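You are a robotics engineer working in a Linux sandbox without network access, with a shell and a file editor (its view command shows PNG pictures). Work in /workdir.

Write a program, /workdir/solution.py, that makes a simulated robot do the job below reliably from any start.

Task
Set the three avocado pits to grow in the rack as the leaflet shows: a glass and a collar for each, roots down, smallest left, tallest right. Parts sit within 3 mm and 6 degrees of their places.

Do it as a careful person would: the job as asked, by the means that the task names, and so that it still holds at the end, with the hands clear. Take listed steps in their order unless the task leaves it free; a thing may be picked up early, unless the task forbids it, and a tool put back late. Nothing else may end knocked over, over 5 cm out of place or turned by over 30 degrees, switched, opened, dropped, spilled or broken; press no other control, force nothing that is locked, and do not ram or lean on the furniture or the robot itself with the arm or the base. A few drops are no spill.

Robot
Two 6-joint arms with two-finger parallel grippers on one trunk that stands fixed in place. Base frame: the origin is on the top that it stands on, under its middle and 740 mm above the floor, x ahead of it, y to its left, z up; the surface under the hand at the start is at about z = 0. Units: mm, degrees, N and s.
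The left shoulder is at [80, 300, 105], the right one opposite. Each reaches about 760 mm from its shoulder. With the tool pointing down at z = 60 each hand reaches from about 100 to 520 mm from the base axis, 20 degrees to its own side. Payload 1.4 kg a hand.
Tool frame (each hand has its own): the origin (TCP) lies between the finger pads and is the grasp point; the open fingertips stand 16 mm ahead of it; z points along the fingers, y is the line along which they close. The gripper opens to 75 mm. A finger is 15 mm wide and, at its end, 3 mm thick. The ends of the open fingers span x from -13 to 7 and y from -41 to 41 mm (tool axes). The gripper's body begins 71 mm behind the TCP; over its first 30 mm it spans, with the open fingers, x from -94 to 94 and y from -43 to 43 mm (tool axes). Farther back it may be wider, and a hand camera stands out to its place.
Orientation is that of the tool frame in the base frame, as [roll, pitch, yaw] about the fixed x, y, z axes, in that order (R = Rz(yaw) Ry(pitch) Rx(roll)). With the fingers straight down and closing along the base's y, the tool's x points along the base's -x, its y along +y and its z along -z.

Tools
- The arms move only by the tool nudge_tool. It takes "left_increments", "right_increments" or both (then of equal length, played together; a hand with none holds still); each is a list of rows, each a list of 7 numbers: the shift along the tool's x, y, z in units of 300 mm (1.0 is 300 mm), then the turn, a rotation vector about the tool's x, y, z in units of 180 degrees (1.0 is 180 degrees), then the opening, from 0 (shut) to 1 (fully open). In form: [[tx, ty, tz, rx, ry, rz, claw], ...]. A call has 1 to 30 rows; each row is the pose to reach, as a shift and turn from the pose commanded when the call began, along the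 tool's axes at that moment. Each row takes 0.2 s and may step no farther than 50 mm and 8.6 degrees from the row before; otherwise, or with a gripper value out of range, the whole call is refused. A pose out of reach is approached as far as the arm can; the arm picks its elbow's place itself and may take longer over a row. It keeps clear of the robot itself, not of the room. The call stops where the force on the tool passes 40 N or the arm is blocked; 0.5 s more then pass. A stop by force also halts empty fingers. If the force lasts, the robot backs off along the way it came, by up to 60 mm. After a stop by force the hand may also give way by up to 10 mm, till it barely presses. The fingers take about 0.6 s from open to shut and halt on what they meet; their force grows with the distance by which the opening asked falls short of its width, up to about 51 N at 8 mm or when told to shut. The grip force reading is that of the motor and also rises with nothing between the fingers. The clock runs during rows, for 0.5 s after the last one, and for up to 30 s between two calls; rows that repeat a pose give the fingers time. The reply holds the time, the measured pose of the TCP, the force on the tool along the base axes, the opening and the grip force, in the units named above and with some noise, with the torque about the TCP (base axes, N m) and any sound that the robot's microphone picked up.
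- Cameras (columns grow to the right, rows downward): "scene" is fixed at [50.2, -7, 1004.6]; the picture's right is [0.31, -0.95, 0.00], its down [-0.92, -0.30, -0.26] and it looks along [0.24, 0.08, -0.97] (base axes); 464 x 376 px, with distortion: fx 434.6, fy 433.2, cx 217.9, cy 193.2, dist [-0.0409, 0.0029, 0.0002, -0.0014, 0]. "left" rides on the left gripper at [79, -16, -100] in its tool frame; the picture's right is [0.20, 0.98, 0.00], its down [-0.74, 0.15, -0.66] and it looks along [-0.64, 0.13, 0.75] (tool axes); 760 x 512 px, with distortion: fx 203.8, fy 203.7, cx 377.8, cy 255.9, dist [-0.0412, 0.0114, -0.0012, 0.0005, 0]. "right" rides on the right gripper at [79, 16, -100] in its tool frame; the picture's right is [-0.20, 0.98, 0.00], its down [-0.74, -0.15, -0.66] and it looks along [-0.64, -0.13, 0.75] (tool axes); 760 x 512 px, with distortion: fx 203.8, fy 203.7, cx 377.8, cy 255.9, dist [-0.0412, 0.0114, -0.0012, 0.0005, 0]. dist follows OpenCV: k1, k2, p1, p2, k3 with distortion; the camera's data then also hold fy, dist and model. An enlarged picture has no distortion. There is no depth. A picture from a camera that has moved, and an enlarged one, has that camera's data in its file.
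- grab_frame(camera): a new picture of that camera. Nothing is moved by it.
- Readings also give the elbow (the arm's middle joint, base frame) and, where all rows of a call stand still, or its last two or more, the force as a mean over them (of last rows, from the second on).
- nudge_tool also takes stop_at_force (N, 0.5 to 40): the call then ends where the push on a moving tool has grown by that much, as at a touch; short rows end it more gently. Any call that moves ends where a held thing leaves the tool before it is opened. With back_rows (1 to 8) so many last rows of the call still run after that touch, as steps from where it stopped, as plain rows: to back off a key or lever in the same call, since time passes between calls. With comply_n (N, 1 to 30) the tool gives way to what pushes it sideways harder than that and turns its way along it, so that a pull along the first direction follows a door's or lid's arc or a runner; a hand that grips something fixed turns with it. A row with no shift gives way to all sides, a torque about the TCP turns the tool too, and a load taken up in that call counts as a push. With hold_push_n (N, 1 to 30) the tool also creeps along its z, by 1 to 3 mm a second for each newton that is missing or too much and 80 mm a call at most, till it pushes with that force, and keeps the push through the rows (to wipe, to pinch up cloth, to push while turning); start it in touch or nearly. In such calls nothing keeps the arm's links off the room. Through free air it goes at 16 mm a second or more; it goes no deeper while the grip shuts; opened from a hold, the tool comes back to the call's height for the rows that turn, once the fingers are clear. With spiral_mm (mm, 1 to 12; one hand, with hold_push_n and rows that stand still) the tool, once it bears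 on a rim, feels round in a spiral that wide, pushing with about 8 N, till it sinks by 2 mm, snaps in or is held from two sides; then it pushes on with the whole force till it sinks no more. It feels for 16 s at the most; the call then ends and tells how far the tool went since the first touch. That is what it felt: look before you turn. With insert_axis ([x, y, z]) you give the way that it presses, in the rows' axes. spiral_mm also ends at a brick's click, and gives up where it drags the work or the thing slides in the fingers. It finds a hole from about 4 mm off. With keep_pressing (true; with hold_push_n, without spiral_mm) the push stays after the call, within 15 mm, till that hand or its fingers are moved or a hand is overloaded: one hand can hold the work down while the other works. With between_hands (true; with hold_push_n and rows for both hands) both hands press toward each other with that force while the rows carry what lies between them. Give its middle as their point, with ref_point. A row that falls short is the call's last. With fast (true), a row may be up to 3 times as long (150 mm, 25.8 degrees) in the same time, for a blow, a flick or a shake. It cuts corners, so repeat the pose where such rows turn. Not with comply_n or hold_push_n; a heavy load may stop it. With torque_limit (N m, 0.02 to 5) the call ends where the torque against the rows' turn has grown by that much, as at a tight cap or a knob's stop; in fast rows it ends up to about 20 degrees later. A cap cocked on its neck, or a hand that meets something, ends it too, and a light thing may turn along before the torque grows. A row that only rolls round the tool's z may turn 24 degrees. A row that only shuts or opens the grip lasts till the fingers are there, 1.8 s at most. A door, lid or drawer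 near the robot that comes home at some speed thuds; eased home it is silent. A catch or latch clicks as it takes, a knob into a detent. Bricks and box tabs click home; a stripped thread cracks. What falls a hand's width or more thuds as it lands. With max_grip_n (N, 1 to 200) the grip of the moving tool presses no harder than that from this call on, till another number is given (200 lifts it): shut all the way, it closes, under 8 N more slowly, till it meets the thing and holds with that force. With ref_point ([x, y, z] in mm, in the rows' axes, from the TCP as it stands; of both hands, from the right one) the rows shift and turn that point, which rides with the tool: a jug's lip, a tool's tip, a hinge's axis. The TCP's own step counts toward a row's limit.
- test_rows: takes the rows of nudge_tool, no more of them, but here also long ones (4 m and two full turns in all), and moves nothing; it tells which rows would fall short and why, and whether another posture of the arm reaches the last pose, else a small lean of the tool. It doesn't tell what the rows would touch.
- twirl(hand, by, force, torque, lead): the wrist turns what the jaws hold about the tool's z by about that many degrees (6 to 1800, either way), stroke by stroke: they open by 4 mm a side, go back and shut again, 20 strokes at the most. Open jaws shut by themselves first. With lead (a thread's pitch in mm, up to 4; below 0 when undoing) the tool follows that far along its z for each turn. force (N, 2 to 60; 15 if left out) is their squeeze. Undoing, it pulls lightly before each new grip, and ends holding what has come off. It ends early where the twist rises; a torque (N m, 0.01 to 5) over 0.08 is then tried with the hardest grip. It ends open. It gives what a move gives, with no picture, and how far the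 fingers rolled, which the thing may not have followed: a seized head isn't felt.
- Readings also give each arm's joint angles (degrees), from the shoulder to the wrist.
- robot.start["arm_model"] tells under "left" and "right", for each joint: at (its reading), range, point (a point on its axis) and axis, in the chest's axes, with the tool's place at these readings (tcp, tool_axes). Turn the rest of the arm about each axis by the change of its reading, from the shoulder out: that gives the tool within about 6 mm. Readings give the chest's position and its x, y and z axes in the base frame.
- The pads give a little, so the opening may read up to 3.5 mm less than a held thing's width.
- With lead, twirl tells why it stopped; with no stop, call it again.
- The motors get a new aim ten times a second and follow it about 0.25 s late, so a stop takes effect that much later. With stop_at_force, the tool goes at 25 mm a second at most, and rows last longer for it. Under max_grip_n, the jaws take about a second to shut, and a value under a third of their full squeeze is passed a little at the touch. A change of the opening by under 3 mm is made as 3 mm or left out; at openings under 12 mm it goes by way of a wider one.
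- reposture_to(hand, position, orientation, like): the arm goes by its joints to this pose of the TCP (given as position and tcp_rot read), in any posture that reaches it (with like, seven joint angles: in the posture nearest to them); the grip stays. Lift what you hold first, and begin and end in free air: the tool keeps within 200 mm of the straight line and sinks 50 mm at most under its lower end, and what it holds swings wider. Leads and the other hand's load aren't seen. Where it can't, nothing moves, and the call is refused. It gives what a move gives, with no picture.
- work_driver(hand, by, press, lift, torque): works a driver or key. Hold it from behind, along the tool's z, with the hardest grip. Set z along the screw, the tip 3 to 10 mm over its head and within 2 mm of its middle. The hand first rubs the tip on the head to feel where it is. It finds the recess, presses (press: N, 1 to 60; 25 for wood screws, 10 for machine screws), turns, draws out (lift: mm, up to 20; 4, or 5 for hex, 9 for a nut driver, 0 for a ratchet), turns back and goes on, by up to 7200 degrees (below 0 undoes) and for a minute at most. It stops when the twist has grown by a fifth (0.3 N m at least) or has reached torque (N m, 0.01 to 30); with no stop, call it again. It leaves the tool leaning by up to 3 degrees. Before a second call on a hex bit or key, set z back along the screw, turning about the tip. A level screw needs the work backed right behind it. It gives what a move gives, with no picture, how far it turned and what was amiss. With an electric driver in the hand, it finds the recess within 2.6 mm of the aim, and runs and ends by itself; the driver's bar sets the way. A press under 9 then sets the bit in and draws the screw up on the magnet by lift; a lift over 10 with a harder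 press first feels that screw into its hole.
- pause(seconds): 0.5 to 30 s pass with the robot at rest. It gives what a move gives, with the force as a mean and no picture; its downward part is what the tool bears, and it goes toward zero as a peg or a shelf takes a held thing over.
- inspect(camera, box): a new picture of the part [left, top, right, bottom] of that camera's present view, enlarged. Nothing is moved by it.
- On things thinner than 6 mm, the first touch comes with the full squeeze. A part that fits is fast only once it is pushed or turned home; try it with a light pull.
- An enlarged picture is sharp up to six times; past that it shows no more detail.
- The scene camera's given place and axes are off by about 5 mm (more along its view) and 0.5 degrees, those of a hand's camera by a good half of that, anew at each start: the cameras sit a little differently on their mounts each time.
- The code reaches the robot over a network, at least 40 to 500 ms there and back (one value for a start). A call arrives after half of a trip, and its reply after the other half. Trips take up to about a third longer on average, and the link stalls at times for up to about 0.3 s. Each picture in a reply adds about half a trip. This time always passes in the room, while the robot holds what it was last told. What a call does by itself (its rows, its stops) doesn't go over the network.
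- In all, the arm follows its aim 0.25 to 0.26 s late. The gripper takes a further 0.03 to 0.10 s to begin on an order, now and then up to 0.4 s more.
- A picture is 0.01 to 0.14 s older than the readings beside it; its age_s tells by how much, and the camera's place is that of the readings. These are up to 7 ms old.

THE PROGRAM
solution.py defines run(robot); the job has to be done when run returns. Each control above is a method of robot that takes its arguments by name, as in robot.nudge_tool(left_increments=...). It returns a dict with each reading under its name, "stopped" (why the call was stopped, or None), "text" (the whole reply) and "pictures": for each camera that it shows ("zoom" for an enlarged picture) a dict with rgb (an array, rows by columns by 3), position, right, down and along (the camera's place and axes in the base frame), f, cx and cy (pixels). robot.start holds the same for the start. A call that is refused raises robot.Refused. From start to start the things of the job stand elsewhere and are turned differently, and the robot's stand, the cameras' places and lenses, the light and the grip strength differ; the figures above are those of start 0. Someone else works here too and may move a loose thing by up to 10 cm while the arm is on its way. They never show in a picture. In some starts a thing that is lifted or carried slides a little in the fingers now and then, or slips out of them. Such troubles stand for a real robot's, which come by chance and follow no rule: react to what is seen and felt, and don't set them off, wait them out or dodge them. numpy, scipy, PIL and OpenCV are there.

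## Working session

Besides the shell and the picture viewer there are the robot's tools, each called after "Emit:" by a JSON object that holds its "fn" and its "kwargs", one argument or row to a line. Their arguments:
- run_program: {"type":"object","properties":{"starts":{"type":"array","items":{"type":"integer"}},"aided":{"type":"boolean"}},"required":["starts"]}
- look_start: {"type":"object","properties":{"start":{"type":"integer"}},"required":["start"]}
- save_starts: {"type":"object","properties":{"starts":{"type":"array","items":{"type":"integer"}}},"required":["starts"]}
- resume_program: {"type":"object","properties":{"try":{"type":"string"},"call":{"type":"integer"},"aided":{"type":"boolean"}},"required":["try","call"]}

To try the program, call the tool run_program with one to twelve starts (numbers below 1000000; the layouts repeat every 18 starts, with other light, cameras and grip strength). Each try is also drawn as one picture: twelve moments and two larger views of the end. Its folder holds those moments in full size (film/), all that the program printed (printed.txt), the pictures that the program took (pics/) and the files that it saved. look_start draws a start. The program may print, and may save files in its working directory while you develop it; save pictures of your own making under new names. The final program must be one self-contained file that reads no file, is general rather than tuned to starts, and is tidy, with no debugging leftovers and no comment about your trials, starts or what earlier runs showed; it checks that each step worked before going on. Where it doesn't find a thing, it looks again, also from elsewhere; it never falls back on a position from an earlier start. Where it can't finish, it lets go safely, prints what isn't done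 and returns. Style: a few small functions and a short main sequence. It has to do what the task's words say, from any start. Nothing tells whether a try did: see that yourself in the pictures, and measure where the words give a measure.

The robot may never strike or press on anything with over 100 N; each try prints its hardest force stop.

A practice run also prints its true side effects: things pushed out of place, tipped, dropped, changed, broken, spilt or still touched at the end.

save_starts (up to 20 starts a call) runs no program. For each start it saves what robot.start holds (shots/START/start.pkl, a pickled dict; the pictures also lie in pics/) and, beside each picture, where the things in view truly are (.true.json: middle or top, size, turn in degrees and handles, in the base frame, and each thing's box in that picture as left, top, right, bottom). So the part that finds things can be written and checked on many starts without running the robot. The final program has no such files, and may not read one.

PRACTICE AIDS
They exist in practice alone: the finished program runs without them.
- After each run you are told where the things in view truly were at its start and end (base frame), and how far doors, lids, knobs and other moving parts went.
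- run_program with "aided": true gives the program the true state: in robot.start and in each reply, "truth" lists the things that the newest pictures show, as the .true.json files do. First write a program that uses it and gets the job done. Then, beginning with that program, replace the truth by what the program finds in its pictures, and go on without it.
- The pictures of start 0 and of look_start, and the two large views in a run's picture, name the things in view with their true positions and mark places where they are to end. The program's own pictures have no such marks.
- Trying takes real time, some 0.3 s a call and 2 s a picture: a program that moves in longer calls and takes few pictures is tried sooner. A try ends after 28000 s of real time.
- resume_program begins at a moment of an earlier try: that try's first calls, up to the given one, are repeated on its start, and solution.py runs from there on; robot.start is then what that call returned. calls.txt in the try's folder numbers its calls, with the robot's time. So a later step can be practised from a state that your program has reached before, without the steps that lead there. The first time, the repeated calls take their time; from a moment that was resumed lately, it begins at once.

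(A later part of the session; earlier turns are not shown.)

View /workdir/runs/036_start14124/film.png

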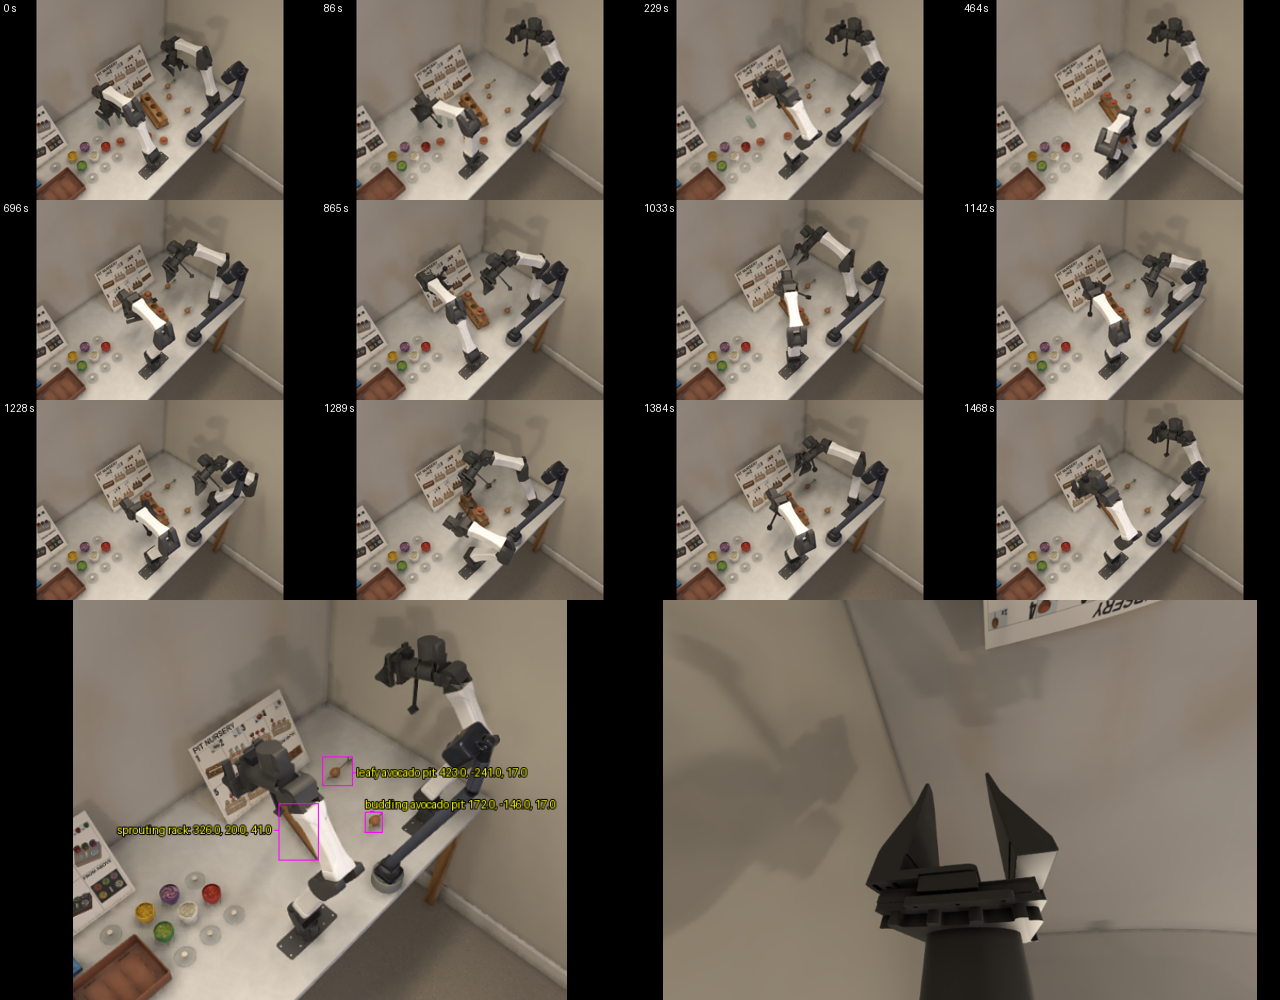

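View /workdir/runs/036_start19169/film.png

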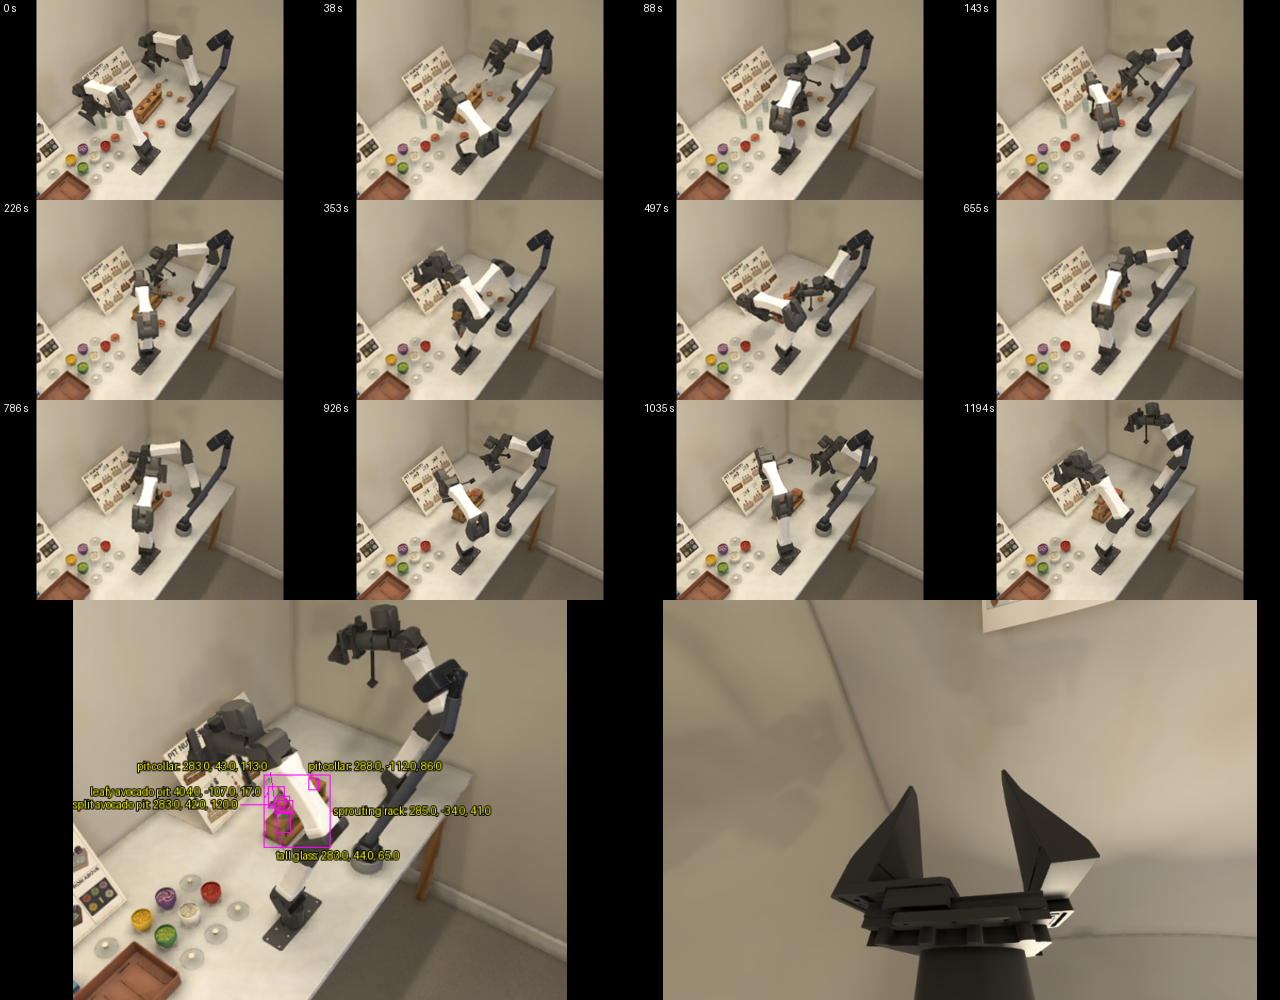

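```bash
cd /workdir; cat src/00_head.py src/10_pose.py src/20_shape.py src/30_arm.py
```

```text
"""Set three avocado pits to grow in the sprouting rack.

The outlines of known shapes are fitted to the pictures. One Kalman filter takes
these fits and keeps both the places of the things and the errors of the arms
and cameras. Grips and paths are planned on that estimate, and each part is
looked at before it is taken, while it is held and after it is let go.

Units are mm, degrees and N. A pose is a 4 x 4 matrix; most functions also take
a stack of them.
"""
from collections import namedtuple
from contextlib import suppress
from itertools import accumulate, islice, product

import cv2
import numpy as np
from scipy import ndimage
from scipy.spatial.transform import Rotation

X, Y, Z = 0, 1, 2


class Setback(Exception):
    """A step did not work out; the job may go on after a new look."""


class Blocked(Setback):
    """There is no free way for a move, and nothing has moved."""


# ------------------------------------------------------------------------ poses

def shift(position):
    position = np.asarray(position, float)
    pose = np.tile(np.eye(4), position.shape[:-1] + (1, 1))
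    pose[..., :3, 3] = position
    return pose


def slide(axis, distance):
    return shift(np.multiply.outer(distance, np.eye(3)[axis]))


def turn(axis, degrees):
    angle = np.radians(degrees)
    pose = np.tile(np.eye(4), np.shape(angle) + (1, 1))
    i, j = (axis + 1) % 3, (axis + 2) % 3
    pose[..., i, i] = pose[..., j, j] = np.cos(angle)
    pose[..., j, i], pose[..., i, j] = np.sin(angle), -np.sin(angle)
    return pose


def inverse(pose):
    result = np.array(pose)
    result[..., :3, :3] = np.swapaxes(pose[..., :3, :3], -1, -2)
    result[..., :3, 3:] = -result[..., :3, :3] @ pose[..., :3, 3:]
    return result


def moved(pose, points):
    """Points (n x 3) given in the pose's frame, in the frame around it."""
    rotation = np.swapaxes(pose[..., :3, :3], -1, -2)
    return np.asarray(points, float) @ rotation + pose[..., None, :3, 3]


def from_twist(twist):
    """The pose for a shift and a rotation vector."""
    pose = shift(twist[..., :3])
    pose[..., :3, :3] = Rotation.from_rotvec(twist[..., 3:], degrees=True).as_matrix()
    return pose


def twist_between(start, end):
    """Shift and rotation vector from one pose to another, in the first one's axes."""
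    step = inverse(start) @ end
    rotation = Rotation.from_matrix(step[..., :3, :3]).as_rotvec(degrees=True)
    return np.concatenate([step[..., :3, 3], rotation], -1)


def length(vectors):
    return np.sqrt(np.einsum("...i,...i", vectors, vectors))


def unit(vectors):
    return vectors / (length(vectors)[..., None] + 1e-9)


def tilt(pose):
    return np.degrees(np.arccos(np.clip(pose[..., Z, Z], -1, 1)))


# ----------------------------------------------------------------------- shapes

# A colour is (red - green, green - blue) over the brightness, how far a pixel of
# it may stray from that, and the least step that its outline shows.
WOOD = (0.115, 0.11, 0.145, 0.02)
CLAY = (0.19, 0.078, 0.165, 0.02)
SEED = (0.15, 0.115, 0.15, 0.015)
ROOT = (0.035, 0.075, 0.07, 0.015)
STEM = (0.06, 0.14, 0.11, 0.02)
PRINT = (0.07, 0.07, 0.1, 0.02)
GLASS = (-0.05, 0.03, 9.0, 0.003)

# Short pieces of edge: where they are, how they run, the normals of the two
# faces that meet there, the colour inside, and whether the edge also shows
# where it is no outline.
Edges = namedtuple("Edges", "points tangents normals colours creases")
# distance: signed distance function. rests: the poses in which it is left on the
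# table. falls: those in which a fall may leave it as well. balls: spheres
# (x, y, z, r) that fill it. middle: the height of its middle.
Shape = namedtuple("Shape", "distance edges colour rests falls balls middle",
                   defaults=[(), None, 0])


def joined(parts):
    return Edges(*(np.concatenate(column) for column in zip(*parts)))


def edge_pieces(points, tangents, first, second, colour, crease=False):
    points, tangents, first, second = np.broadcast_arrays(points, tangents, first, second)
    count = len(points)
    return Edges(points, tangents, np.stack([first, second], 1),
                 np.tile(colour, (count, 1)), np.full(count, crease))


def straight_edge(start, end, first, second):
    run = np.subtract(end, start, dtype=float)
    points = np.linspace(start, end, int(length(run) / 5) + 2)[1:-1]
    return edge_pieces(points, unit(run), first, second, WOOD)


def around(radius, height, offset=0.0):
    angles = np.radians(np.arange(0, 360, 7.5) + offset)
    return np.c_[radius * np.cos(angles), radius * np.sin(angles), np.full(48, height)]


def round_edge(corner, first, second, colour, crease=False, centre=(0, 0, 0)):
    """A circle; the corner and the two normals are given as (radial, axial)."""
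    edges = edge_pieces(around(*corner) + centre, around(1, 0, 90), around(*first),
                        around(*second), colour, crease)
    return Edges(*(column[::int(6 / corner[0]) + 1] for column in edges))


def turned_edges(profile, colour, creases=(), pitch=2.5):
    """Edges of a body of revolution, from its (radius, height) line going up."""
    profile = np.array(profile, float)
    runs = np.diff(profile, axis=0)
    normals = unit(runs)[:, ::-1] * (1, -1)
    parts = [round_edge(profile[i], normals[i - 1], normals[i], colour, i in creases)
             for i in range(1, len(runs))]
    for start, run, normal in zip(profile, runs, normals):
        count = int(length(run) / pitch) + 1
        for part in (np.arange(count) + 0.5) / count:
            parts.append(edge_pieces(
                around(*(start + part * run), 3.75), around(*unit(run), 3.75),
                around(*normal), around(*normal, 7.5), colour))
    return joined(parts)


def turned_distance(profile):
    """Signed distance to a body of revolution, tabulated near its section."""
    low, high, fine = np.array([-90, -120]), np.array([90, 160]), 4
    section = np.vstack([profile, np.array(profile)[::-1] * (-1, 1)])
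    mask = np.zeros((fine * (high - low) + 1)[::-1], np.uint8)
    cv2.fillPoly(mask, [np.rint((section - low) * fine).astype(np.int32)], 1)
    table = (ndimage.distance_transform_edt(1 - mask)
             - ndimage.distance_transform_edt(mask)) / fine

    def distance(points):
        place = np.stack([length(points[..., :2]), points[..., Z]], -1)
        near = np.clip(place, low, high)
        cell = np.rint((near - low) * fine).astype(int)
        listed = table[cell[..., 1], cell[..., 0]]
        return np.copysign(np.hypot(listed, length(place - near)), listed)
    return distance


def box_distance(points, centre, half):
    beyond = np.abs(points - centre) - half
    return length(np.maximum(beyond, 0)) + np.minimum(beyond.max(-1), 0)


def ball_distance(points, centres, radii):
    squares = (length(points)[..., None] ** 2 + length(centres)[..., None, :] ** 2
               - 2 * points @ np.swapaxes(centres, -1, -2))
    return (np.sqrt(np.abs(squares)) - radii).min(-1)


def ball_row(start, end, radius, count):
    return np.c_[np.linspace(start, end, count), np.full(count, radius)]


def ball_ring(radius, height, size):
    return np.c_[around(radius - size, height)[::6], np.full(8, size)]


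def tipped(profile, middle, tilts, pitch=15):
    """Poses of a body of revolution on the table, at these tilts and all ways round."""
    poses = np.array([turn(Z, way) @ turn(Y, angle) @ slide(Z, -middle) for angle in tilts
                      for way in range(0, 360 if angle % 180 else 1, pitch)])
    lowest = moved(poses, np.insert(profile, Y, 0, axis=1))[..., Z].min(1)
    return list(slide(Z, -lowest) @ poses)


HOLE_PITCH, HOLE_RADIUS, RACK_FLOOR, RACK_TOP, COLLAR_TOP = 78, 20.6, 20, 82, 24


def rack_distance(points):
    folded = np.concatenate([np.abs(points[..., :2]), points[..., 2:]], -1)
    off_hole = np.minimum(folded[..., X], np.abs(folded[..., X] - HOLE_PITCH))
    top = np.maximum(box_distance(folded, (0, 0, 77), (130, 32, 5)),
                     HOLE_RADIUS - np.hypot(off_hole, folded[..., Y]))
    base = box_distance(folded, (0, 0, 11), (130, 45, 9))
    post = box_distance(folded, (123, 0, 46), (7, 32, 26))
    return np.minimum(top, np.minimum(base, post))


def rack_shape():
    """The origin is under the middle; the labelled front looks along -y."""
    parts = []
    for (width, z, up), side in product(
            [(31.9, 81.8, 1), (31.9, 72.3, -1), (44.8, 19.5, 1), (44.8, 2.5, -1)], (-1, 1)):
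        x, y = 129.75 * side, width * side
        parts.append(straight_edge((-x, y, z), (x, y, z), (0, 0, up), (0, side, 0)))
        parts.append(straight_edge((x, -y, z), (x, y, z), (0, 0, up), (side, 0, 0)))
    for end, side in product((-1, 1), repeat=2):
        x, y = 129.75 * end, 31.8 * side
        parts.append(straight_edge((x, y, 20), (x, y, 82), (end, 0, 0), (0, side, 0)))
    for x, (z, up) in product((-HOLE_PITCH, 0, HOLE_PITCH), [(82, 1), (72.3, -1)]):
        parts.append(round_edge((HOLE_RADIUS, z), (0, up), (-1, 0), WOOD, up > 0, (x, 0, 0)))
    return Shape(rack_distance, joined(parts), WOOD, turn(Z, np.arange(0, 180, 6)))


def glass_shape():
    """The origin is in the middle of the foot."""
    profile = [(0, 0), (18.8, 0), (20, 1.2), (20, 90), (0, 90)]
    bore = [(0, 5.7), (17.2, 5.7), (17.2, 84)]
    edges = [turned_edges(profile, GLASS), turned_edges(bore, GLASS),
             round_edge((17.2, 90), (0, 1), (-1, 0), GLASS)]
    balls = [ball_row((0, 0, 20), (0, 0, 70), 20, 4), ball_ring(20, 4, 4), ball_ring(20, 86, 4)]
    return Shape(turned_distance(profile), joined(edges), GLASS, [np.eye(4)],
                 tipped(profile, 45, [90, 180, 70, 110]), np.vstack(balls), 45)


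def collar_shape():
    """The origin is in the middle of the foot."""
    profile = [(7, 4), (7, 0), (14.7, 0), (16.3, 2), (16.3, 9), (23.5, 9), (27, 12.6), (27, 23),
               (26, 24), (23, 24), (7, 8), (7, 4)]
    balls = [ball_ring(27.5, 17, 8), ball_ring(17, 8, 8)]
    return Shape(turned_distance(profile), turned_edges(profile, CLAY, creases=[1, 2, 9]), CLAY,
                 [np.eye(4)], tipped(profile, 12, [180, 25, 55, 90, 125, 155], 30),
                 np.vstack(balls), 12)


def pit_shape(root_end, stem_end, leafy=False):
    """The origin is the centre of the seed's round end; the stem points along z."""
    seed = [(2.3, -18.2), (6, -17.3), (12.3, -13.8), (16.8, -7.5), (18.4, -0.5), (17.3, 7.8),
            (14, 15.5), (8.8, 22), (2, 25.5)]
    root = [(0, root_end), (1.3, root_end), seed[0]]
    stem = [seed[-1], (1.7, stem_end), (0, stem_end)]
    crown = [(11, stem_end + 14), (12, stem_end + 28), (0, stem_end + 28)]
    edges = [turned_edges(seed, SEED), turned_edges(root, ROOT, pitch=4)]
    balls = [[(0, 0, 0, 18), (0, 0, 11, 14)], ball_row((0, 0, root_end + 2), (0, 0, -25), 2, 6)]
    if stem_end > 30:
        edges.append(turned_edges(stem[:2] if leafy else stem, STEM))
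        balls.append(ball_row((0, 0, 31), (0, 0, stem_end - 2), 2, 5))
    if leafy:
        balls.append([(0, 0, stem_end + 18, 13)])
    profile = root + seed + (stem[:2] + crown if leafy else stem)
    return Shape(turned_distance(profile), joined(edges), SEED,
                 slide(Z, -0.7) @ tipped(seed, 0, [90]), tipped(seed, 0, [70, 110]),
                 np.vstack(balls))


def leaflet_shape():
    """A slanted board on a prop; the origin is in the middle of its lower edge."""
    slant = turn(X, -30)

    def distance(points):
        return box_distance(moved(inverse(slant), points), (0, 200, 153), (210, 200, 153))
    middles = zip([-150, -50, 50, 150] * 2, [197, 187, 184, 180, 44, 36, 56, 66])
    drawings = []
    for (x, z), angle in product(middles, np.radians(np.arange(0, 360, 15))):
        outward = np.array([np.cos(angle), 0, np.sin(angle)])
        point, normal = moved(slant, [outward * (44, 0, 17) + (x, 0, z), outward])
        drawings.append(edge_pieces([point], normal, normal, normal, PRINT))
    return Shape(distance, joined(drawings), PRINT, turn(Z, np.arange(-130, -50, 3)))


# ------------------------------------------------------------------ the estimate

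class Estimate:
    """A Kalman filter on small errors, to which arms and things add blocks."""

    def __init__(self):
        self.errors, self.covariance = np.zeros(0), np.zeros((0, 0))

    def add(self, spread):
        block = np.arange(len(spread)) + len(self.errors)
        self.errors = np.pad(self.errors, (0, len(spread)))
        self.covariance = np.pad(self.covariance, (0, len(spread)))
        self.reset(block, spread)
        return block

    def reset(self, block, spread, kept=0.0):
        """Forget these errors, or all but the kept share of them."""
        self.errors[block] *= kept
        self.covariance[block] *= kept
        self.covariance[:, block] *= kept
        self.loosen(block, np.sqrt(1 - kept ** 2) * np.array(spread))

    def loosen(self, block, spread):
        self.covariance[block, block] += np.square(spread)

    def jacobian(self, pose_function, block):
        """How the pose that the function gives depends on these errors."""
        here, probes = pose_function(), []
        for index in block:
            self.errors[index] += 0.01
            probes.append(pose_function())
            self.errors[index] -= 0.01
        result = np.zeros((6, len(self.errors)))
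        result[:, block] = twist_between(here, np.array(probes)).T / 0.01
        return result

    def spread_of(self, jacobian):
        return jacobian @ self.covariance @ jacobian.T

    def surprise(self, jacobian, offset, noise):
        return offset @ np.linalg.solve(self.spread_of(jacobian) + noise, offset)

    def update(self, pose_function, block, measured, noise):
        """Take in a measurement of the pose that the function gives."""
        before = self.errors
        for _ in range(2):
            jacobian = self.jacobian(pose_function, block)
            offset = twist_between(pose_function(), measured) + jacobian @ (self.errors - before)
            linked = jacobian @ self.covariance
            gain = np.linalg.solve(self.spread_of(jacobian) + noise, linked).T
            self.errors = before + gain @ offset
        self.covariance -= gain @ linked
        self.covariance = (self.covariance + self.covariance.T) / 2


def spread(distance, angle):
    return np.repeat([distance, angle], 3).astype(float)


def level_spread(distance, angle):
    """The spread of a pose that is free only along the table."""
    return np.array([distance, distance, 0, 0, 0, angle], float)


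class Thing:
    """Something rigid that stands in the room, or rides on an arm or a thing."""

    def __init__(self, estimate, name, shape=None):
        self.estimate, self.name, self.shape = estimate, name, shape
        self.block = estimate.add(spread(0, 0))
        self.local = self.carrier = self.last_seen = None
        self.freedom = spread(0, 0)

    @property
    def known(self):
        return self.local is not None and getattr(self.carrier, "known", True)

    def put(self, pose, freedom, carrier=None):
        """Start afresh from this pose; freedom is how far off it may be."""
        self.local = inverse(carrier.pose()) @ pose if carrier else pose
        self.carrier, self.freedom = carrier, freedom
        self.estimate.reset(self.block, freedom)

    def forget(self):
        self.last_seen = self.pose()[:3, 3] * (1, 1, 0)
        self.local = self.carrier = None

    def pose(self):
        origin = shift(self.local[:3, 3])
        error = from_twist(self.estimate.errors[self.block])
        local = origin @ error @ inverse(origin) @ self.local
        return self.carrier.pose() @ local if self.carrier else local

    def blocks(self):
        return np.r_[self.block, self.carrier.blocks()] if self.carrier else self.block

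    def distance(self, points):
        return self.shape.distance(moved(inverse(self.pose()), points))


# --------------------------------------------------------------------- the arms

JOINT_LOW = np.array([-100, -88, 30, -88, 8, -118])
JOINT_HIGH = np.array([120, 118, 172, 88, 172, 118])
UPPER_ARM, FOREARM, WRIST = 264, (-60, 0, 245), 74
WRIST_TO_TOOL = np.array([44, 0, 166.3])
FINGERTIP, FULL_GAP = (7, 0, 16), 75


def link_poses(side, joints):
    """Poses of the six links of an ideal arm on its base; the last is the tool."""
    q = np.moveaxis(joints, -1, 0)
    return list(accumulate([
        turn(Z, -side * q[0]),
        slide(X, 20) @ turn(Y, q[1]),
        slide(Z, UPPER_ARM) @ turn(Y, q[2]),
        shift(FOREARM) @ turn(Y, q[3]),
        slide(Z, WRIST) @ turn(X, side * (90 - q[4])),
        turn(Z, -side * q[5]) @ shift(WRIST_TO_TOOL)], np.matmul))


def joints_for(side, tool):
    """Joint angles of an ideal arm for a tool pose on its base; nan out of reach."""
    x, y, z = np.moveaxis(moved(tool, [-WRIST_TO_TOOL])[..., 0, :], -1, 0)
    swing = np.arctan2(y, x)
    axes = turn(Z, -np.degrees(swing)) @ tool
    pitch = np.arctan2(axes[..., X, Z], axes[..., Z, Z]) % (2 * np.pi)
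    yaw = np.arcsin(np.clip(axes[..., Y, Z], -1, 1))
    roll = np.arctan2(axes[..., Y, X], axes[..., Y, Y])
    out, up = np.hypot(x, y) - 20 - WRIST * np.sin(pitch), z - WRIST * np.cos(pitch)
    forearm = length(np.array(FOREARM))
    cosine = (out ** 2 + up ** 2 - UPPER_ARM ** 2 - forearm ** 2) / (2 * UPPER_ARM * forearm)
    bend = np.arccos(np.where(np.abs(cosine) < 1, cosine, np.nan))
    shoulder = np.arctan2(out, up) - np.arctan2(forearm * np.sin(bend),
                                                UPPER_ARM + forearm * np.cos(bend))
    elbow = bend - np.arctan2(FOREARM[X], FOREARM[Z])
    return np.degrees(np.stack([-side * swing, shoulder, elbow, pitch - shoulder - elbow,
                                np.pi / 2 + side * yaw, -side * roll], -1))


def gravity_torques(joints):
    """Roughly what the arm's own weight asks of each joint, in N m."""
    q = np.radians(np.moveaxis(joints, -1, 0))
    pitch = q[1] + q[2] + q[3]
    wrist = (1 + 0.5 * np.sin(q[4])) * np.sin(pitch) - 0.2 * np.cos(pitch)
    elbow = wrist + 5 * np.sin(q[1] + q[2] - 0.24)
    return np.stack([0 * wrist, elbow + 8 * np.sin(q[1]), elbow, wrist,
                     -0.5 * np.cos(pitch) * np.cos(q[4]), 0 * wrist], -1)


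def joint_margin(joints):
    """Degrees to a joint limit, or till the wrist is over the shoulder; negative beyond."""
    margin = np.minimum(joints - JOINT_LOW, JOINT_HIGH - joints).min(-1)
    wrist_ahead = link_poses(0, joints)[4][..., X, 3]
    return np.nan_to_num(np.minimum(margin, (wrist_ahead - 50) / 3), nan=-99)


def hand_balls(side, gap):
    """Spheres that fill the fingers, the gripper and its camera, in the tool frame."""
    sections = [(14.5, -7, 1.6, 3), (9, -12, 2.2, 3), (2, -18, 3.2, 3), (-7, -24, 4.5, 3),
                (-18, -33, 6.5, 3), (-32, -50, 8.5, 4), (-52, -99, 12.5, 5)]
    balls = [ball_row((7.5 - size, sign * (gap / 2 + size), z),
                      (back + size, sign * (gap / 2 + size), z), size, count)
             for (z, back, size, count), sign in product(sections, (-1, 1))]
    balls += [ball_row((x, -34, -68), (x, 34, -68), 12, 4) for x in (-4, -44, -84)]
    balls += [ball_row((-44, 0, -100), (-44, 0, -168), 31, 3),
              ball_row((0, -3 * side, -117), (54, -12 * side, -109), 6, 5),
              [(-82, 0, -92, 19), (81, -16 * side, -103, 19)]]
    return np.vstack(balls)


LINK_BALLS = [
    ball_row((0, 0, -60), (10, 0, 0), 48, 2),
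    ball_row((0, 0, 70), (0, 0, 210), 38, 4),
    np.vstack([[(-15, 0, 5, 58), (-64, -24, 42, 34), (-64, 24, 42, 34)],
               ball_row((-60, 0, 90), (-60, 0, 245), 36, 6)]),
    ball_row((-62, 0, 15), (-62, 0, 72), 36, 2),
    np.zeros((0, 4))]


class Arm:
    """One arm: its readings, and the errors found in them."""

    PLAY = spread(0.45, 0.15)

    def __init__(self, estimate, name, start):
        self.estimate, self.name = estimate, name
        self.side = 1 if name == "left" else -1
        self.foot = shift(np.add(start["chest position"], (60, 300 * self.side, 0)))
        self.foot_errors = estimate.add(spread(3, 0.6))
        self.offsets = estimate.add([1, 1, 1, 2, 1.5, 2])
        self.sag = estimate.add([0, 0.08, 0.1, 0.5, 0.5, 0])
        self.gains = estimate.add([0.003] * 6)
        self.play = estimate.add(self.PLAY)
        self.held, self.gap = None, FULL_GAP
        self.joints = np.zeros(6)
        self.read(start)
        self.camera = Camera(estimate, name, start, self)

    def read(self, reply):
        reading = shift(reply[self.name + "_position"])
        angles = reply[self.name + "_tcp_rot"]
        reading[:3, :3] = Rotation.from_euler("xyz", angles, degrees=True).as_matrix()
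        joints = joints_for(self.side, inverse(self.foot) @ reading)
        kept = np.exp(-length(joints - self.joints) / 40)
        self.estimate.reset(self.play, self.PLAY, kept)
        if self.held:
            self.estimate.loosen(self.held.block, np.sqrt(1 - kept) * spread(0.5, 1.5))
        self.reading, self.joints = reading, joints
        self.felt_gap = reply[self.name + "_finger_gap"]
        self.force = np.array(reply[self.name + "_contact_force"])

    def reading_at(self, joints):
        return self.foot @ link_poses(self.side, joints)[-1]

    def joint_errors(self, joints):
        errors = self.estimate.errors
        return (errors[self.offsets] + errors[self.sag] * gravity_torques(joints)
                + errors[self.gains] * joints)

    def true_foot(self):
        return self.foot @ from_twist(self.estimate.errors[self.foot_errors])

    def links(self, joints):
        """Where the links truly are at these joint readings."""
        foot = self.true_foot()
        poses = [foot @ link for link in link_poses(self.side, joints + self.joint_errors(joints))]
        poses[-1] = poses[-1] @ from_twist(self.estimate.errors[self.play])
        return poses

    def solve(self, tool):
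        """The joint readings at which the tool truly has this pose."""
        play = from_twist(self.estimate.errors[self.play])
        ideal = joints_for(self.side, inverse(self.true_foot()) @ tool @ inverse(play))
        return ideal - self.joint_errors(ideal - self.joint_errors(ideal))

    def pose(self):
        return self.links(self.joints)[-1]

    def blocks(self):
        return np.r_[self.foot_errors, self.offsets, self.sag, self.gains, self.play]

    def balls(self, joints, gap):
        """Centres and radii of the spheres that fill the arm in the room."""
        groups = LINK_BALLS + [hand_balls(self.side, gap)]
        centres = [moved(link, group[:, :3]) for link, group in zip(self.links(joints), groups)]
        return np.concatenate(centres, -2), np.vstack(groups)[:, 3]
```

```bash
cd /workdir; cat src/80_job.py
```

```text
# --------------------------------------------------------------- choosing grips

AZIMUTHS = turn(Z, np.arange(0, 360, 10))
STANDOFF, HOVER, LIFT = 65, 30, 60
MEETING_POINT = (330, 0, 280)

# grip: the tool pose in the part's frame. rest: where it is put down on its way, if it is.
Plan = namedtuple("Plan", "cost arm part grip rest", defaults=[None])


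def stance_costs(cell, arm, part, tools):
    """How tight it is to pass through all these tool poses; inf where it can't be done.

    Till the part is in the fingers something is kept in reserve, but less after setbacks.
    """
    joints = arm.solve(np.array(tools))
    margin, reserve = joint_margin(joints).min(0), 0 if arm.held else 3 / (1 + cell.setbacks)
    able, costs = margin > 1 + 2 * reserve, np.full(margin.shape, np.inf)
    for bump in cell.bumps:
        able &= (np.abs(tools - bump) > (0.3, 0.3, 0.3, 12)).any((-1, -2)).all(0)
    room = clearances(cell, arm, joints[:, able], open_gap(part), part).min(0)
    tightness = np.exp(-room / 10).sum(-1) + 6 * np.exp(-room.min(-1) / 2.5)
    strain = 40 / margin[able] + (joints[0, able, 0] / 45) ** 2
    costs[able] = np.where(room.min(-1) > reserve - 3, tightness + strain, np.inf)
    return costs


def open_gap(part):
    return part.kind.width + 14


def backed_off(tool):
    return slide(Z, 15) @ tool @ slide(Z, -55)


def picking_costs(cell, arm, part, tools):
    passed = [tools @ slide(Z, -short) for short in np.linspace(0, STANDOFF, 5)]
    return stance_costs(cell, arm, part, passed + [slide(Z, LIFT) @ tools])


def lifting_costs(cell, arm, part, start, grips):
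    """The picking costs of those grips from which the part's weight doesn't twist it."""
    levers = (start @ grips - start @ slide(Z, part.shape.middle))[..., :2, 3]
    return np.where(length(levers) < 22, picking_costs(cell, arm, part, start @ grips), np.inf)


def placing_costs(cell, arm, part, tools):
    passed = [slide(Z, height) @ tools for height in (0, part.kind.depth + HOVER)]
    return stance_costs(cell, arm, part, passed + [backed_off(tools)])


def cheapest(plans):
    return min(plans, key=lambda plan: plan.cost)


def plan_move(cell, part, start, end=None):
    """The best way to take a part from one pose to another, turned any way about its axis.

    Without an end it is taken for the other hand. After setbacks, chance has a say, so that
    other ways get tried.
    """
    plans = []
    for arm in cell.arms:
        grips = AZIMUTHS[:, None] @ (part.kind.offers if end is None else part.kind.grips)
        picking = lifting_costs(cell, arm, part, start, grips)
        costs = picking.min(0) + 0.7 * np.arange(len(grips[0]))
        if end is not None:
            costs += placing_costs(cell, arm, part, end @ grips).min(0)
        costs += cell.random.uniform(0, 2 * cell.setbacks, len(costs))
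        best = np.argmin(costs)
        plans.append(Plan(costs[best], arm, part, grips[np.argmin(picking[:, best]), best]))
    return cheapest(plans)


def free_rests(cell, part):
    """Poses, in random order, in which a part can be left clear of the other things."""
    within = (TABLE @ BEARINGS.T < cell.extent - 25).all(1)
    for spot in cell.random.permutation(TABLE[within]):
        pose = shift(spot) @ cell.random.choice(part.shape.rests)
        centres = moved(pose, part.shape.balls[:, :3])
        if all(thing.distance(centres).min() > 45 for thing in cell.things(part)):
            yield pose


def plan_relay(cell, part, rest, place):
    there = plan_move(cell, part, grip_frame(part), rest)
    return there._replace(cost=there.cost + plan_move(cell, part, rest, place).cost, rest=rest)


def grip_frame(part):
    """The frame for a part's grips; a pit in its collar is taken as if it stood upright."""
    return shift(part.pose()[:3, 3]) if part.is_pit and part.carrier else part.pose()


def plan_step(cell, step):
    """How to bring a part to its place or, failing that, to where it can be retaken."""
    kind, place = cell.parts[step].kind, cell.place(step)
    parts = [part for part in cell.parts if part.kind is kind and part not in cell.placed.values()]
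    parts = [part for part in parts if part.carrier] or parts
    plan = cheapest(plan_move(cell, part, grip_frame(part), place) for part in parts)
    if plan.cost == np.inf:
        plan = cheapest([plan] + [plan_relay(cell, part, rest, place) for part in parts
                                  for rest in islice(free_rests(cell, part), 30)])
    if plan.cost == np.inf and kind.offers:
        plan = cheapest(plan_move(cell, part, grip_frame(part)) for part in parts)
    if plan.cost == np.inf:
        cell.lose(plan.part)
        raise Setback(f"no grip takes the {kind.name} to its place")
    return plan


def plan_meeting(cell, giver, place):
    """A posture in which an arm offers its part to the other hand, and that hand's grip.

    The grip is one that suits the place or else one of the best for the table.
    """
    taker, part, postures = cell.other(giver), giver.held, random_postures(cell)
    grips = AZIMUTHS[:, None] @ part.kind.grips[:6]
    tools = giver.links(postures)[-1]
    poses = tools @ inverse(giver.pose()) @ part.pose()
    near = np.argsort(length(poses[:, :3, 3] - MEETING_POINT))[:300]
    costs = np.array([picking_costs(cell, taker, part, pose @ grips) for pose in poses[near]])
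    costs += picking_costs(cell, giver, part, tools[near])[:, None, None]
    costs += np.minimum(placing_costs(cell, taker, part, place @ grips).min(0), range(30, 90, 10))
    for index, row in zip(near, costs):
        able = row < np.inf
        centres, radii = taker.balls(taker.solve(poses[index] @ grips[able]), open_gap(part))
        apart = ball_distance(centres, *giver.balls(postures[index], open_gap(part))) - radii
        row[able] += np.where(apart.min(-1) > 8, 3 * np.exp(-apart / 15).sum(-1), np.inf)
    if costs.min() == np.inf:
        raise Setback(f"the other hand can't take the {part.name}")
    best = np.unravel_index(np.argmin(costs), costs.shape)
    return postures[near[best[0]]], grips[best[1:]]


# ---------------------------------------------------------- picking and placing

IN_HAND, SEATED, BEDDED = np.array([2, 1, 2, 3, 4, 3]), spread(1, 2), spread(0.2, 4)


def take_hold(cell, arm, part, grip):
    """Look, close in, look again and grip the part."""
    arm.gap = open_gap(part)
    travel(cell, arm, arm.solve(grip_frame(part) @ grip @ slide(Z, -STANDOFF)))
    keep_track(cell)
    for short, tolerance in ((35, 3), (6, 1.5)):
        if not (look(cell, arm.camera, [part])[0] or look_all_round(cell, [part])[0]):
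            cell.lose(part)
            raise Setback(f"the {part.name} isn't where it was")
        if part.shape.colour == GLASS and part.last_seen is not None and not part.carrier:
            check_ends(cell, arm.camera, part)
        tool = grip_frame(part) @ grip @ slide(Z, -short)
        joints = arm.solve(tool)
        if joint_margin(joints) < -1 or clearances(cell, arm, joints, arm.gap, part).min() < -4:
            give_way(cell, arm, f"there is no room to take the {part.name} as planned")
        settle(cell, arm, tool, tolerance)
    settle(cell, arm, grip_frame(part) @ grip, 1)
    set_fingers(cell, arm, 0, max_grip_n=part.kind.force)
    check_hold(cell, arm, part)
    off_centre = (inverse(arm.pose()) @ grip_frame(part) @ grip)[Y, 3]
    part.put(shift(-off_centre * arm.pose()[:3, Y]) @ part.pose(), IN_HAND, arm)
    arm.held = part


def pick(cell, arm, part, grip):
    lift = part.kind.depth + HOVER if part.carrier else LIFT
    park(cell, cell.other(arm))
    take_hold(cell, arm, part, grip)
    part.taken_from = part.pose()
    glide(cell, arm, slide(Z, lift) @ arm.pose())
    check_hold(cell, arm)
    look_all_round(cell, [part])


def hand_over(cell, giver, place):
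    """Pass the held part to the other hand."""
    taker, part = cell.other(giver), giver.held
    posture, grip = plan_meeting(cell, giver, place)
    travel(cell, giver, posture)
    check_hold(cell, giver)
    take_hold(cell, taker, part, grip)
    giver.held = None
    set_fingers(cell, giver, open_gap(part))
    glide(cell, giver, giver.pose() @ slide(Z, -STANDOFF))
    park(cell, giver)
    check_hold(cell, taker)
    look_all_round(cell, [part])


def check_hold(cell, arm, part=None):
    part = part or arm.held
    if part and abs(arm.felt_gap - part.kind.width + 1) > 6:
        arm.held = None
        cell.lose(part)
        raise Setback(f"the {part.name} isn't in the fingers")


def tool_for(arm, pose, height=0):
    """The tool pose that brings the held part so high over this pose."""
    return slide(Z, height) @ pose @ inverse(arm.held.pose()) @ arm.pose()


def held_costs(cell, arm, pose):
    """How tight it is to bring the held part to this pose, for each turn about its axis."""
    return placing_costs(cell, arm, arm.held, tool_for(arm, pose @ AZIMUTHS, 2))


def carry_over(cell, arm, pose):
    """Carry the held part over a pose; tells how it is turned about its axis there."""
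    costs = held_costs(cell, arm, pose)
    if costs.min() == np.inf:
        raise Blocked(f"the {arm.held.name} can't be placed as it is held")
    azimuth = AZIMUTHS[np.argmin(costs)]
    travel(cell, arm, arm.solve(tool_for(arm, pose @ azimuth, arm.held.kind.depth + HOVER)))
    check_hold(cell, arm)
    return azimuth


def watch_from_side(cell, arm, seated):
    """Bring the other arm's camera to where it sees across the fingers that place a part."""
    other, part = cell.other(arm), arm.held
    points = moved(slide(Z, -HOVER) @ part.pose(), part.shape.balls[:, :3])
    across = unit(seated[:3, Y] * (1, 1, 0))
    across *= np.sign(across @ (other.foot - seated)[:3, 3])
    eye = points.mean(0) + 250 * across + (0, 0, 100)
    go_and_face(cell, other, points, eye, arm.solve(np.array([seated, backed_off(seated)])))


def put_in(cell, arm, step):
    """Carry the held part over its place, line it up by sight, lower it and let it go."""
    part, kind = arm.held, arm.held.kind
    under = cell.bearer(step)
    azimuth = carry_over(cell, arm, cell.place(step))

    def seat():
        pose = cell.place(step)
        if part.is_pit:
            pose[:2, 3] = moved(under.pose(), [(0, 0, 15)])[0, :2]
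        return pose @ azimuth

    def line_up(height, tolerance, reach):
        """Hold the part so high over its seat, truest at this reach below its origin."""
        check_hold(cell, arm)
        if not all(look_all_round(cell, [under, part])):
            keep_track(cell)
            raise Setback(f"the {part.name} and the {under.name} don't show as expected")
        point = moved(inverse(arm.pose()) @ part.pose(), [(0, 0, -reach)])[0]
        settle(cell, arm, tool_for(arm, seat(), height), (tolerance, tolerance, 1.5), point)

    watch_from_side(cell, arm, tool_for(arm, seat()))
    if under is not cell.rack:
        look_all_round(cell, [cell.rack])
    line_up(kind.depth + 8, 1.5, 0)
    if part.is_pit:
        line_up(kind.depth + 3, 1.2, kind.depth)
        lower(cell, arm, tool_for(arm, seat(), 10))
        line_up(4, 0.7, 0)
        bed_in(cell, arm, under, seat())
    else:
        line_up(kind.depth + 3, 0.5, 0)
        lower(cell, arm, tool_for(arm, seat(), 2))
        let_go(cell, arm, seat(), SEATED, under)


def bed_in(cell, arm, collar, seat):
    """Let the collar's cone centre a pit before it is let go, or else it rolls askew."""
    over_rim = moved(inverse(collar.pose()) @ tool_for(arm, seat), [FINGERTIP])[0, Z] - COLLAR_TOP
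    for press in (2.5, 1):
        glide(cell, arm, tool_for(arm, seat, max(0, 1.5 - over_rim) - press), 3)
    cell.estimate.loosen(collar.block, level_spread(0.7, 0))
    let_go(cell, arm, seat, BEDDED, collar)


def put_down(cell, arm, rest):
    """Leave the held part on the table."""
    rest = rest @ carry_over(cell, arm, rest)
    look_all_round(cell, [arm.held])
    lower(cell, arm, tool_for(arm, rest, 1))
    let_go(cell, arm, rest, ON_TABLE)


def lower(cell, arm, tool):
    """Go down slowly, and come back up if something is in the way."""
    start = arm.pose()
    way = twist_between(start, tool)
    shares = np.linspace(0, 1, min(int(length(way) / 4), 28) + 2)[1:]
    line = start @ from_twist(np.outer(shares, way))
    send(cell, arm, arm.reading_at(arm.solve(line)), stop_at_force=18)
    check_hold(cell, arm)
    if arm.pose()[Z, 3] - tool[Z, 3] > 4.5:
        glide(cell, arm, slide(Z, HOVER) @ start)
        raise Setback(f"the {arm.held.name} doesn't go in")


def let_go(cell, arm, pose, freedom, carrier=None):
    part, arm.held = arm.held, None
    part.put(pose, freedom, carrier)
    set_fingers(cell, arm, open_gap(part))
    glide(cell, arm, backed_off(arm.pose()))


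def sits_in_place(cell, part, step):
    """Whether a part is seen to sit in its place; in doubt, look from elsewhere."""
    points = moved(cell.place(step), part.shape.balls[:, :3]) + (0, 0, 30)
    for arm in (None, *cell.arms):
        if arm:
            go_and_face(cell, arm, points, viewpoint(arm, points.mean(0), 215, 68))
        seen = look_all_round(cell, [cell.bearer(step), part])[1]
        error = inverse(cell.place(step)) @ part.pose()
        doubt = np.sqrt(cell.estimate.covariance.diagonal()[part.block[3:5]].sum())
        if seen and length(error[:3, 3]) < 2.5 and tilt(error) + doubt < 5:
            return True
    if not seen:
        cell.lose(part)
    return False


# ---------------------------------------------------------------------- the job

def bring_part(cell, step):
    """Bring a part to this step's place and tell which, or bring one a stage nearer."""
    for arm in cell.arms:
        if arm.held:
            park(cell, cell.other(arm))
            part = arm.held
            break
    else:
        _, arm, part, grip, rest = plan_step(cell, step)
        pick(cell, arm, part, grip)
        if rest is not None:
            put_down(cell, arm, rest)
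            return None
    if part.kind.offers and held_costs(cell, arm, cell.place(step)).min() == np.inf:
        hand_over(cell, arm, cell.place(step))
        arm = cell.other(arm)
    put_in(cell, arm, step)
    return part


def do_step(cell, step):
    there = [part for part in cell.parts if part.kind is cell.parts[step].kind
             and length((part.pose() - cell.place(step))[:3, 3]) < 2.3 and tilt(part.pose()) < 3.5]
    part = there[0] if there else bring_part(cell, step)
    if part:
        if not sits_in_place(cell, part, step):
            raise Setback(f"the {part.name} doesn't sit in its place")
        cell.placed[step], cell.setbacks, cell.bumps = part, 0, []


def empty_hand(cell, arm):
    """Leave what the hand holds on the table, open it and raise it."""
    with suppress(Setback):
        check_hold(cell, arm)
    if arm.held and not cell.seeking():
        rests = [*islice(free_rests(cell, arm.held), 100), arm.held.taken_from]
        costs = [held_costs(cell, arm, rest).min() for rest in rests[:-1]] + [1e6]
        put_down(cell, arm, rests[np.argmin(costs)])
    if not arm.held and not arm.gap:
        set_fingers(cell, arm, FULL_GAP)
    for _ in range(int((165 - arm.pose()[Z, 3]) / 30)):
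        glide(cell, arm, slide(Z, 30) @ arm.pose())


def withdraw(cell):
    """Leave both hands empty and parked, as far as that can be done."""
    for _, action, arm in product(range(2), (empty_hand, park), cell.arms):
        with suppress(Setback):
            action(cell, arm)


def review(cell):
    """Stand back from the rack, and make sure that all is still in its place."""
    withdraw(cell)
    points = np.array([part.pose()[:3, 3] for part in cell.parts])
    for arm in cell.arms:
        go_and_face(cell, arm, points, viewpoint(arm, points.mean(0), 380, 40))
    keep_track(cell)


def run(robot):
    cell = Cell(robot)
    for _ in range(50):
        try:
            find_all(cell)
            do_step(cell, cell.open_steps()[0])
            if not cell.open_steps():
                review(cell)
        except Setback as setback:
            print(f"Setback: {setback}.")
            cell.setbacks += 1
            withdraw(cell)
        if not cell.open_steps() or cell.setbacks > PATIENCE:
            break
    missing = [cell.parts[step].name for step in cell.open_steps()]
    print("Not in place: " + ", ".join(missing) if missing else "All parts are in place.")
```

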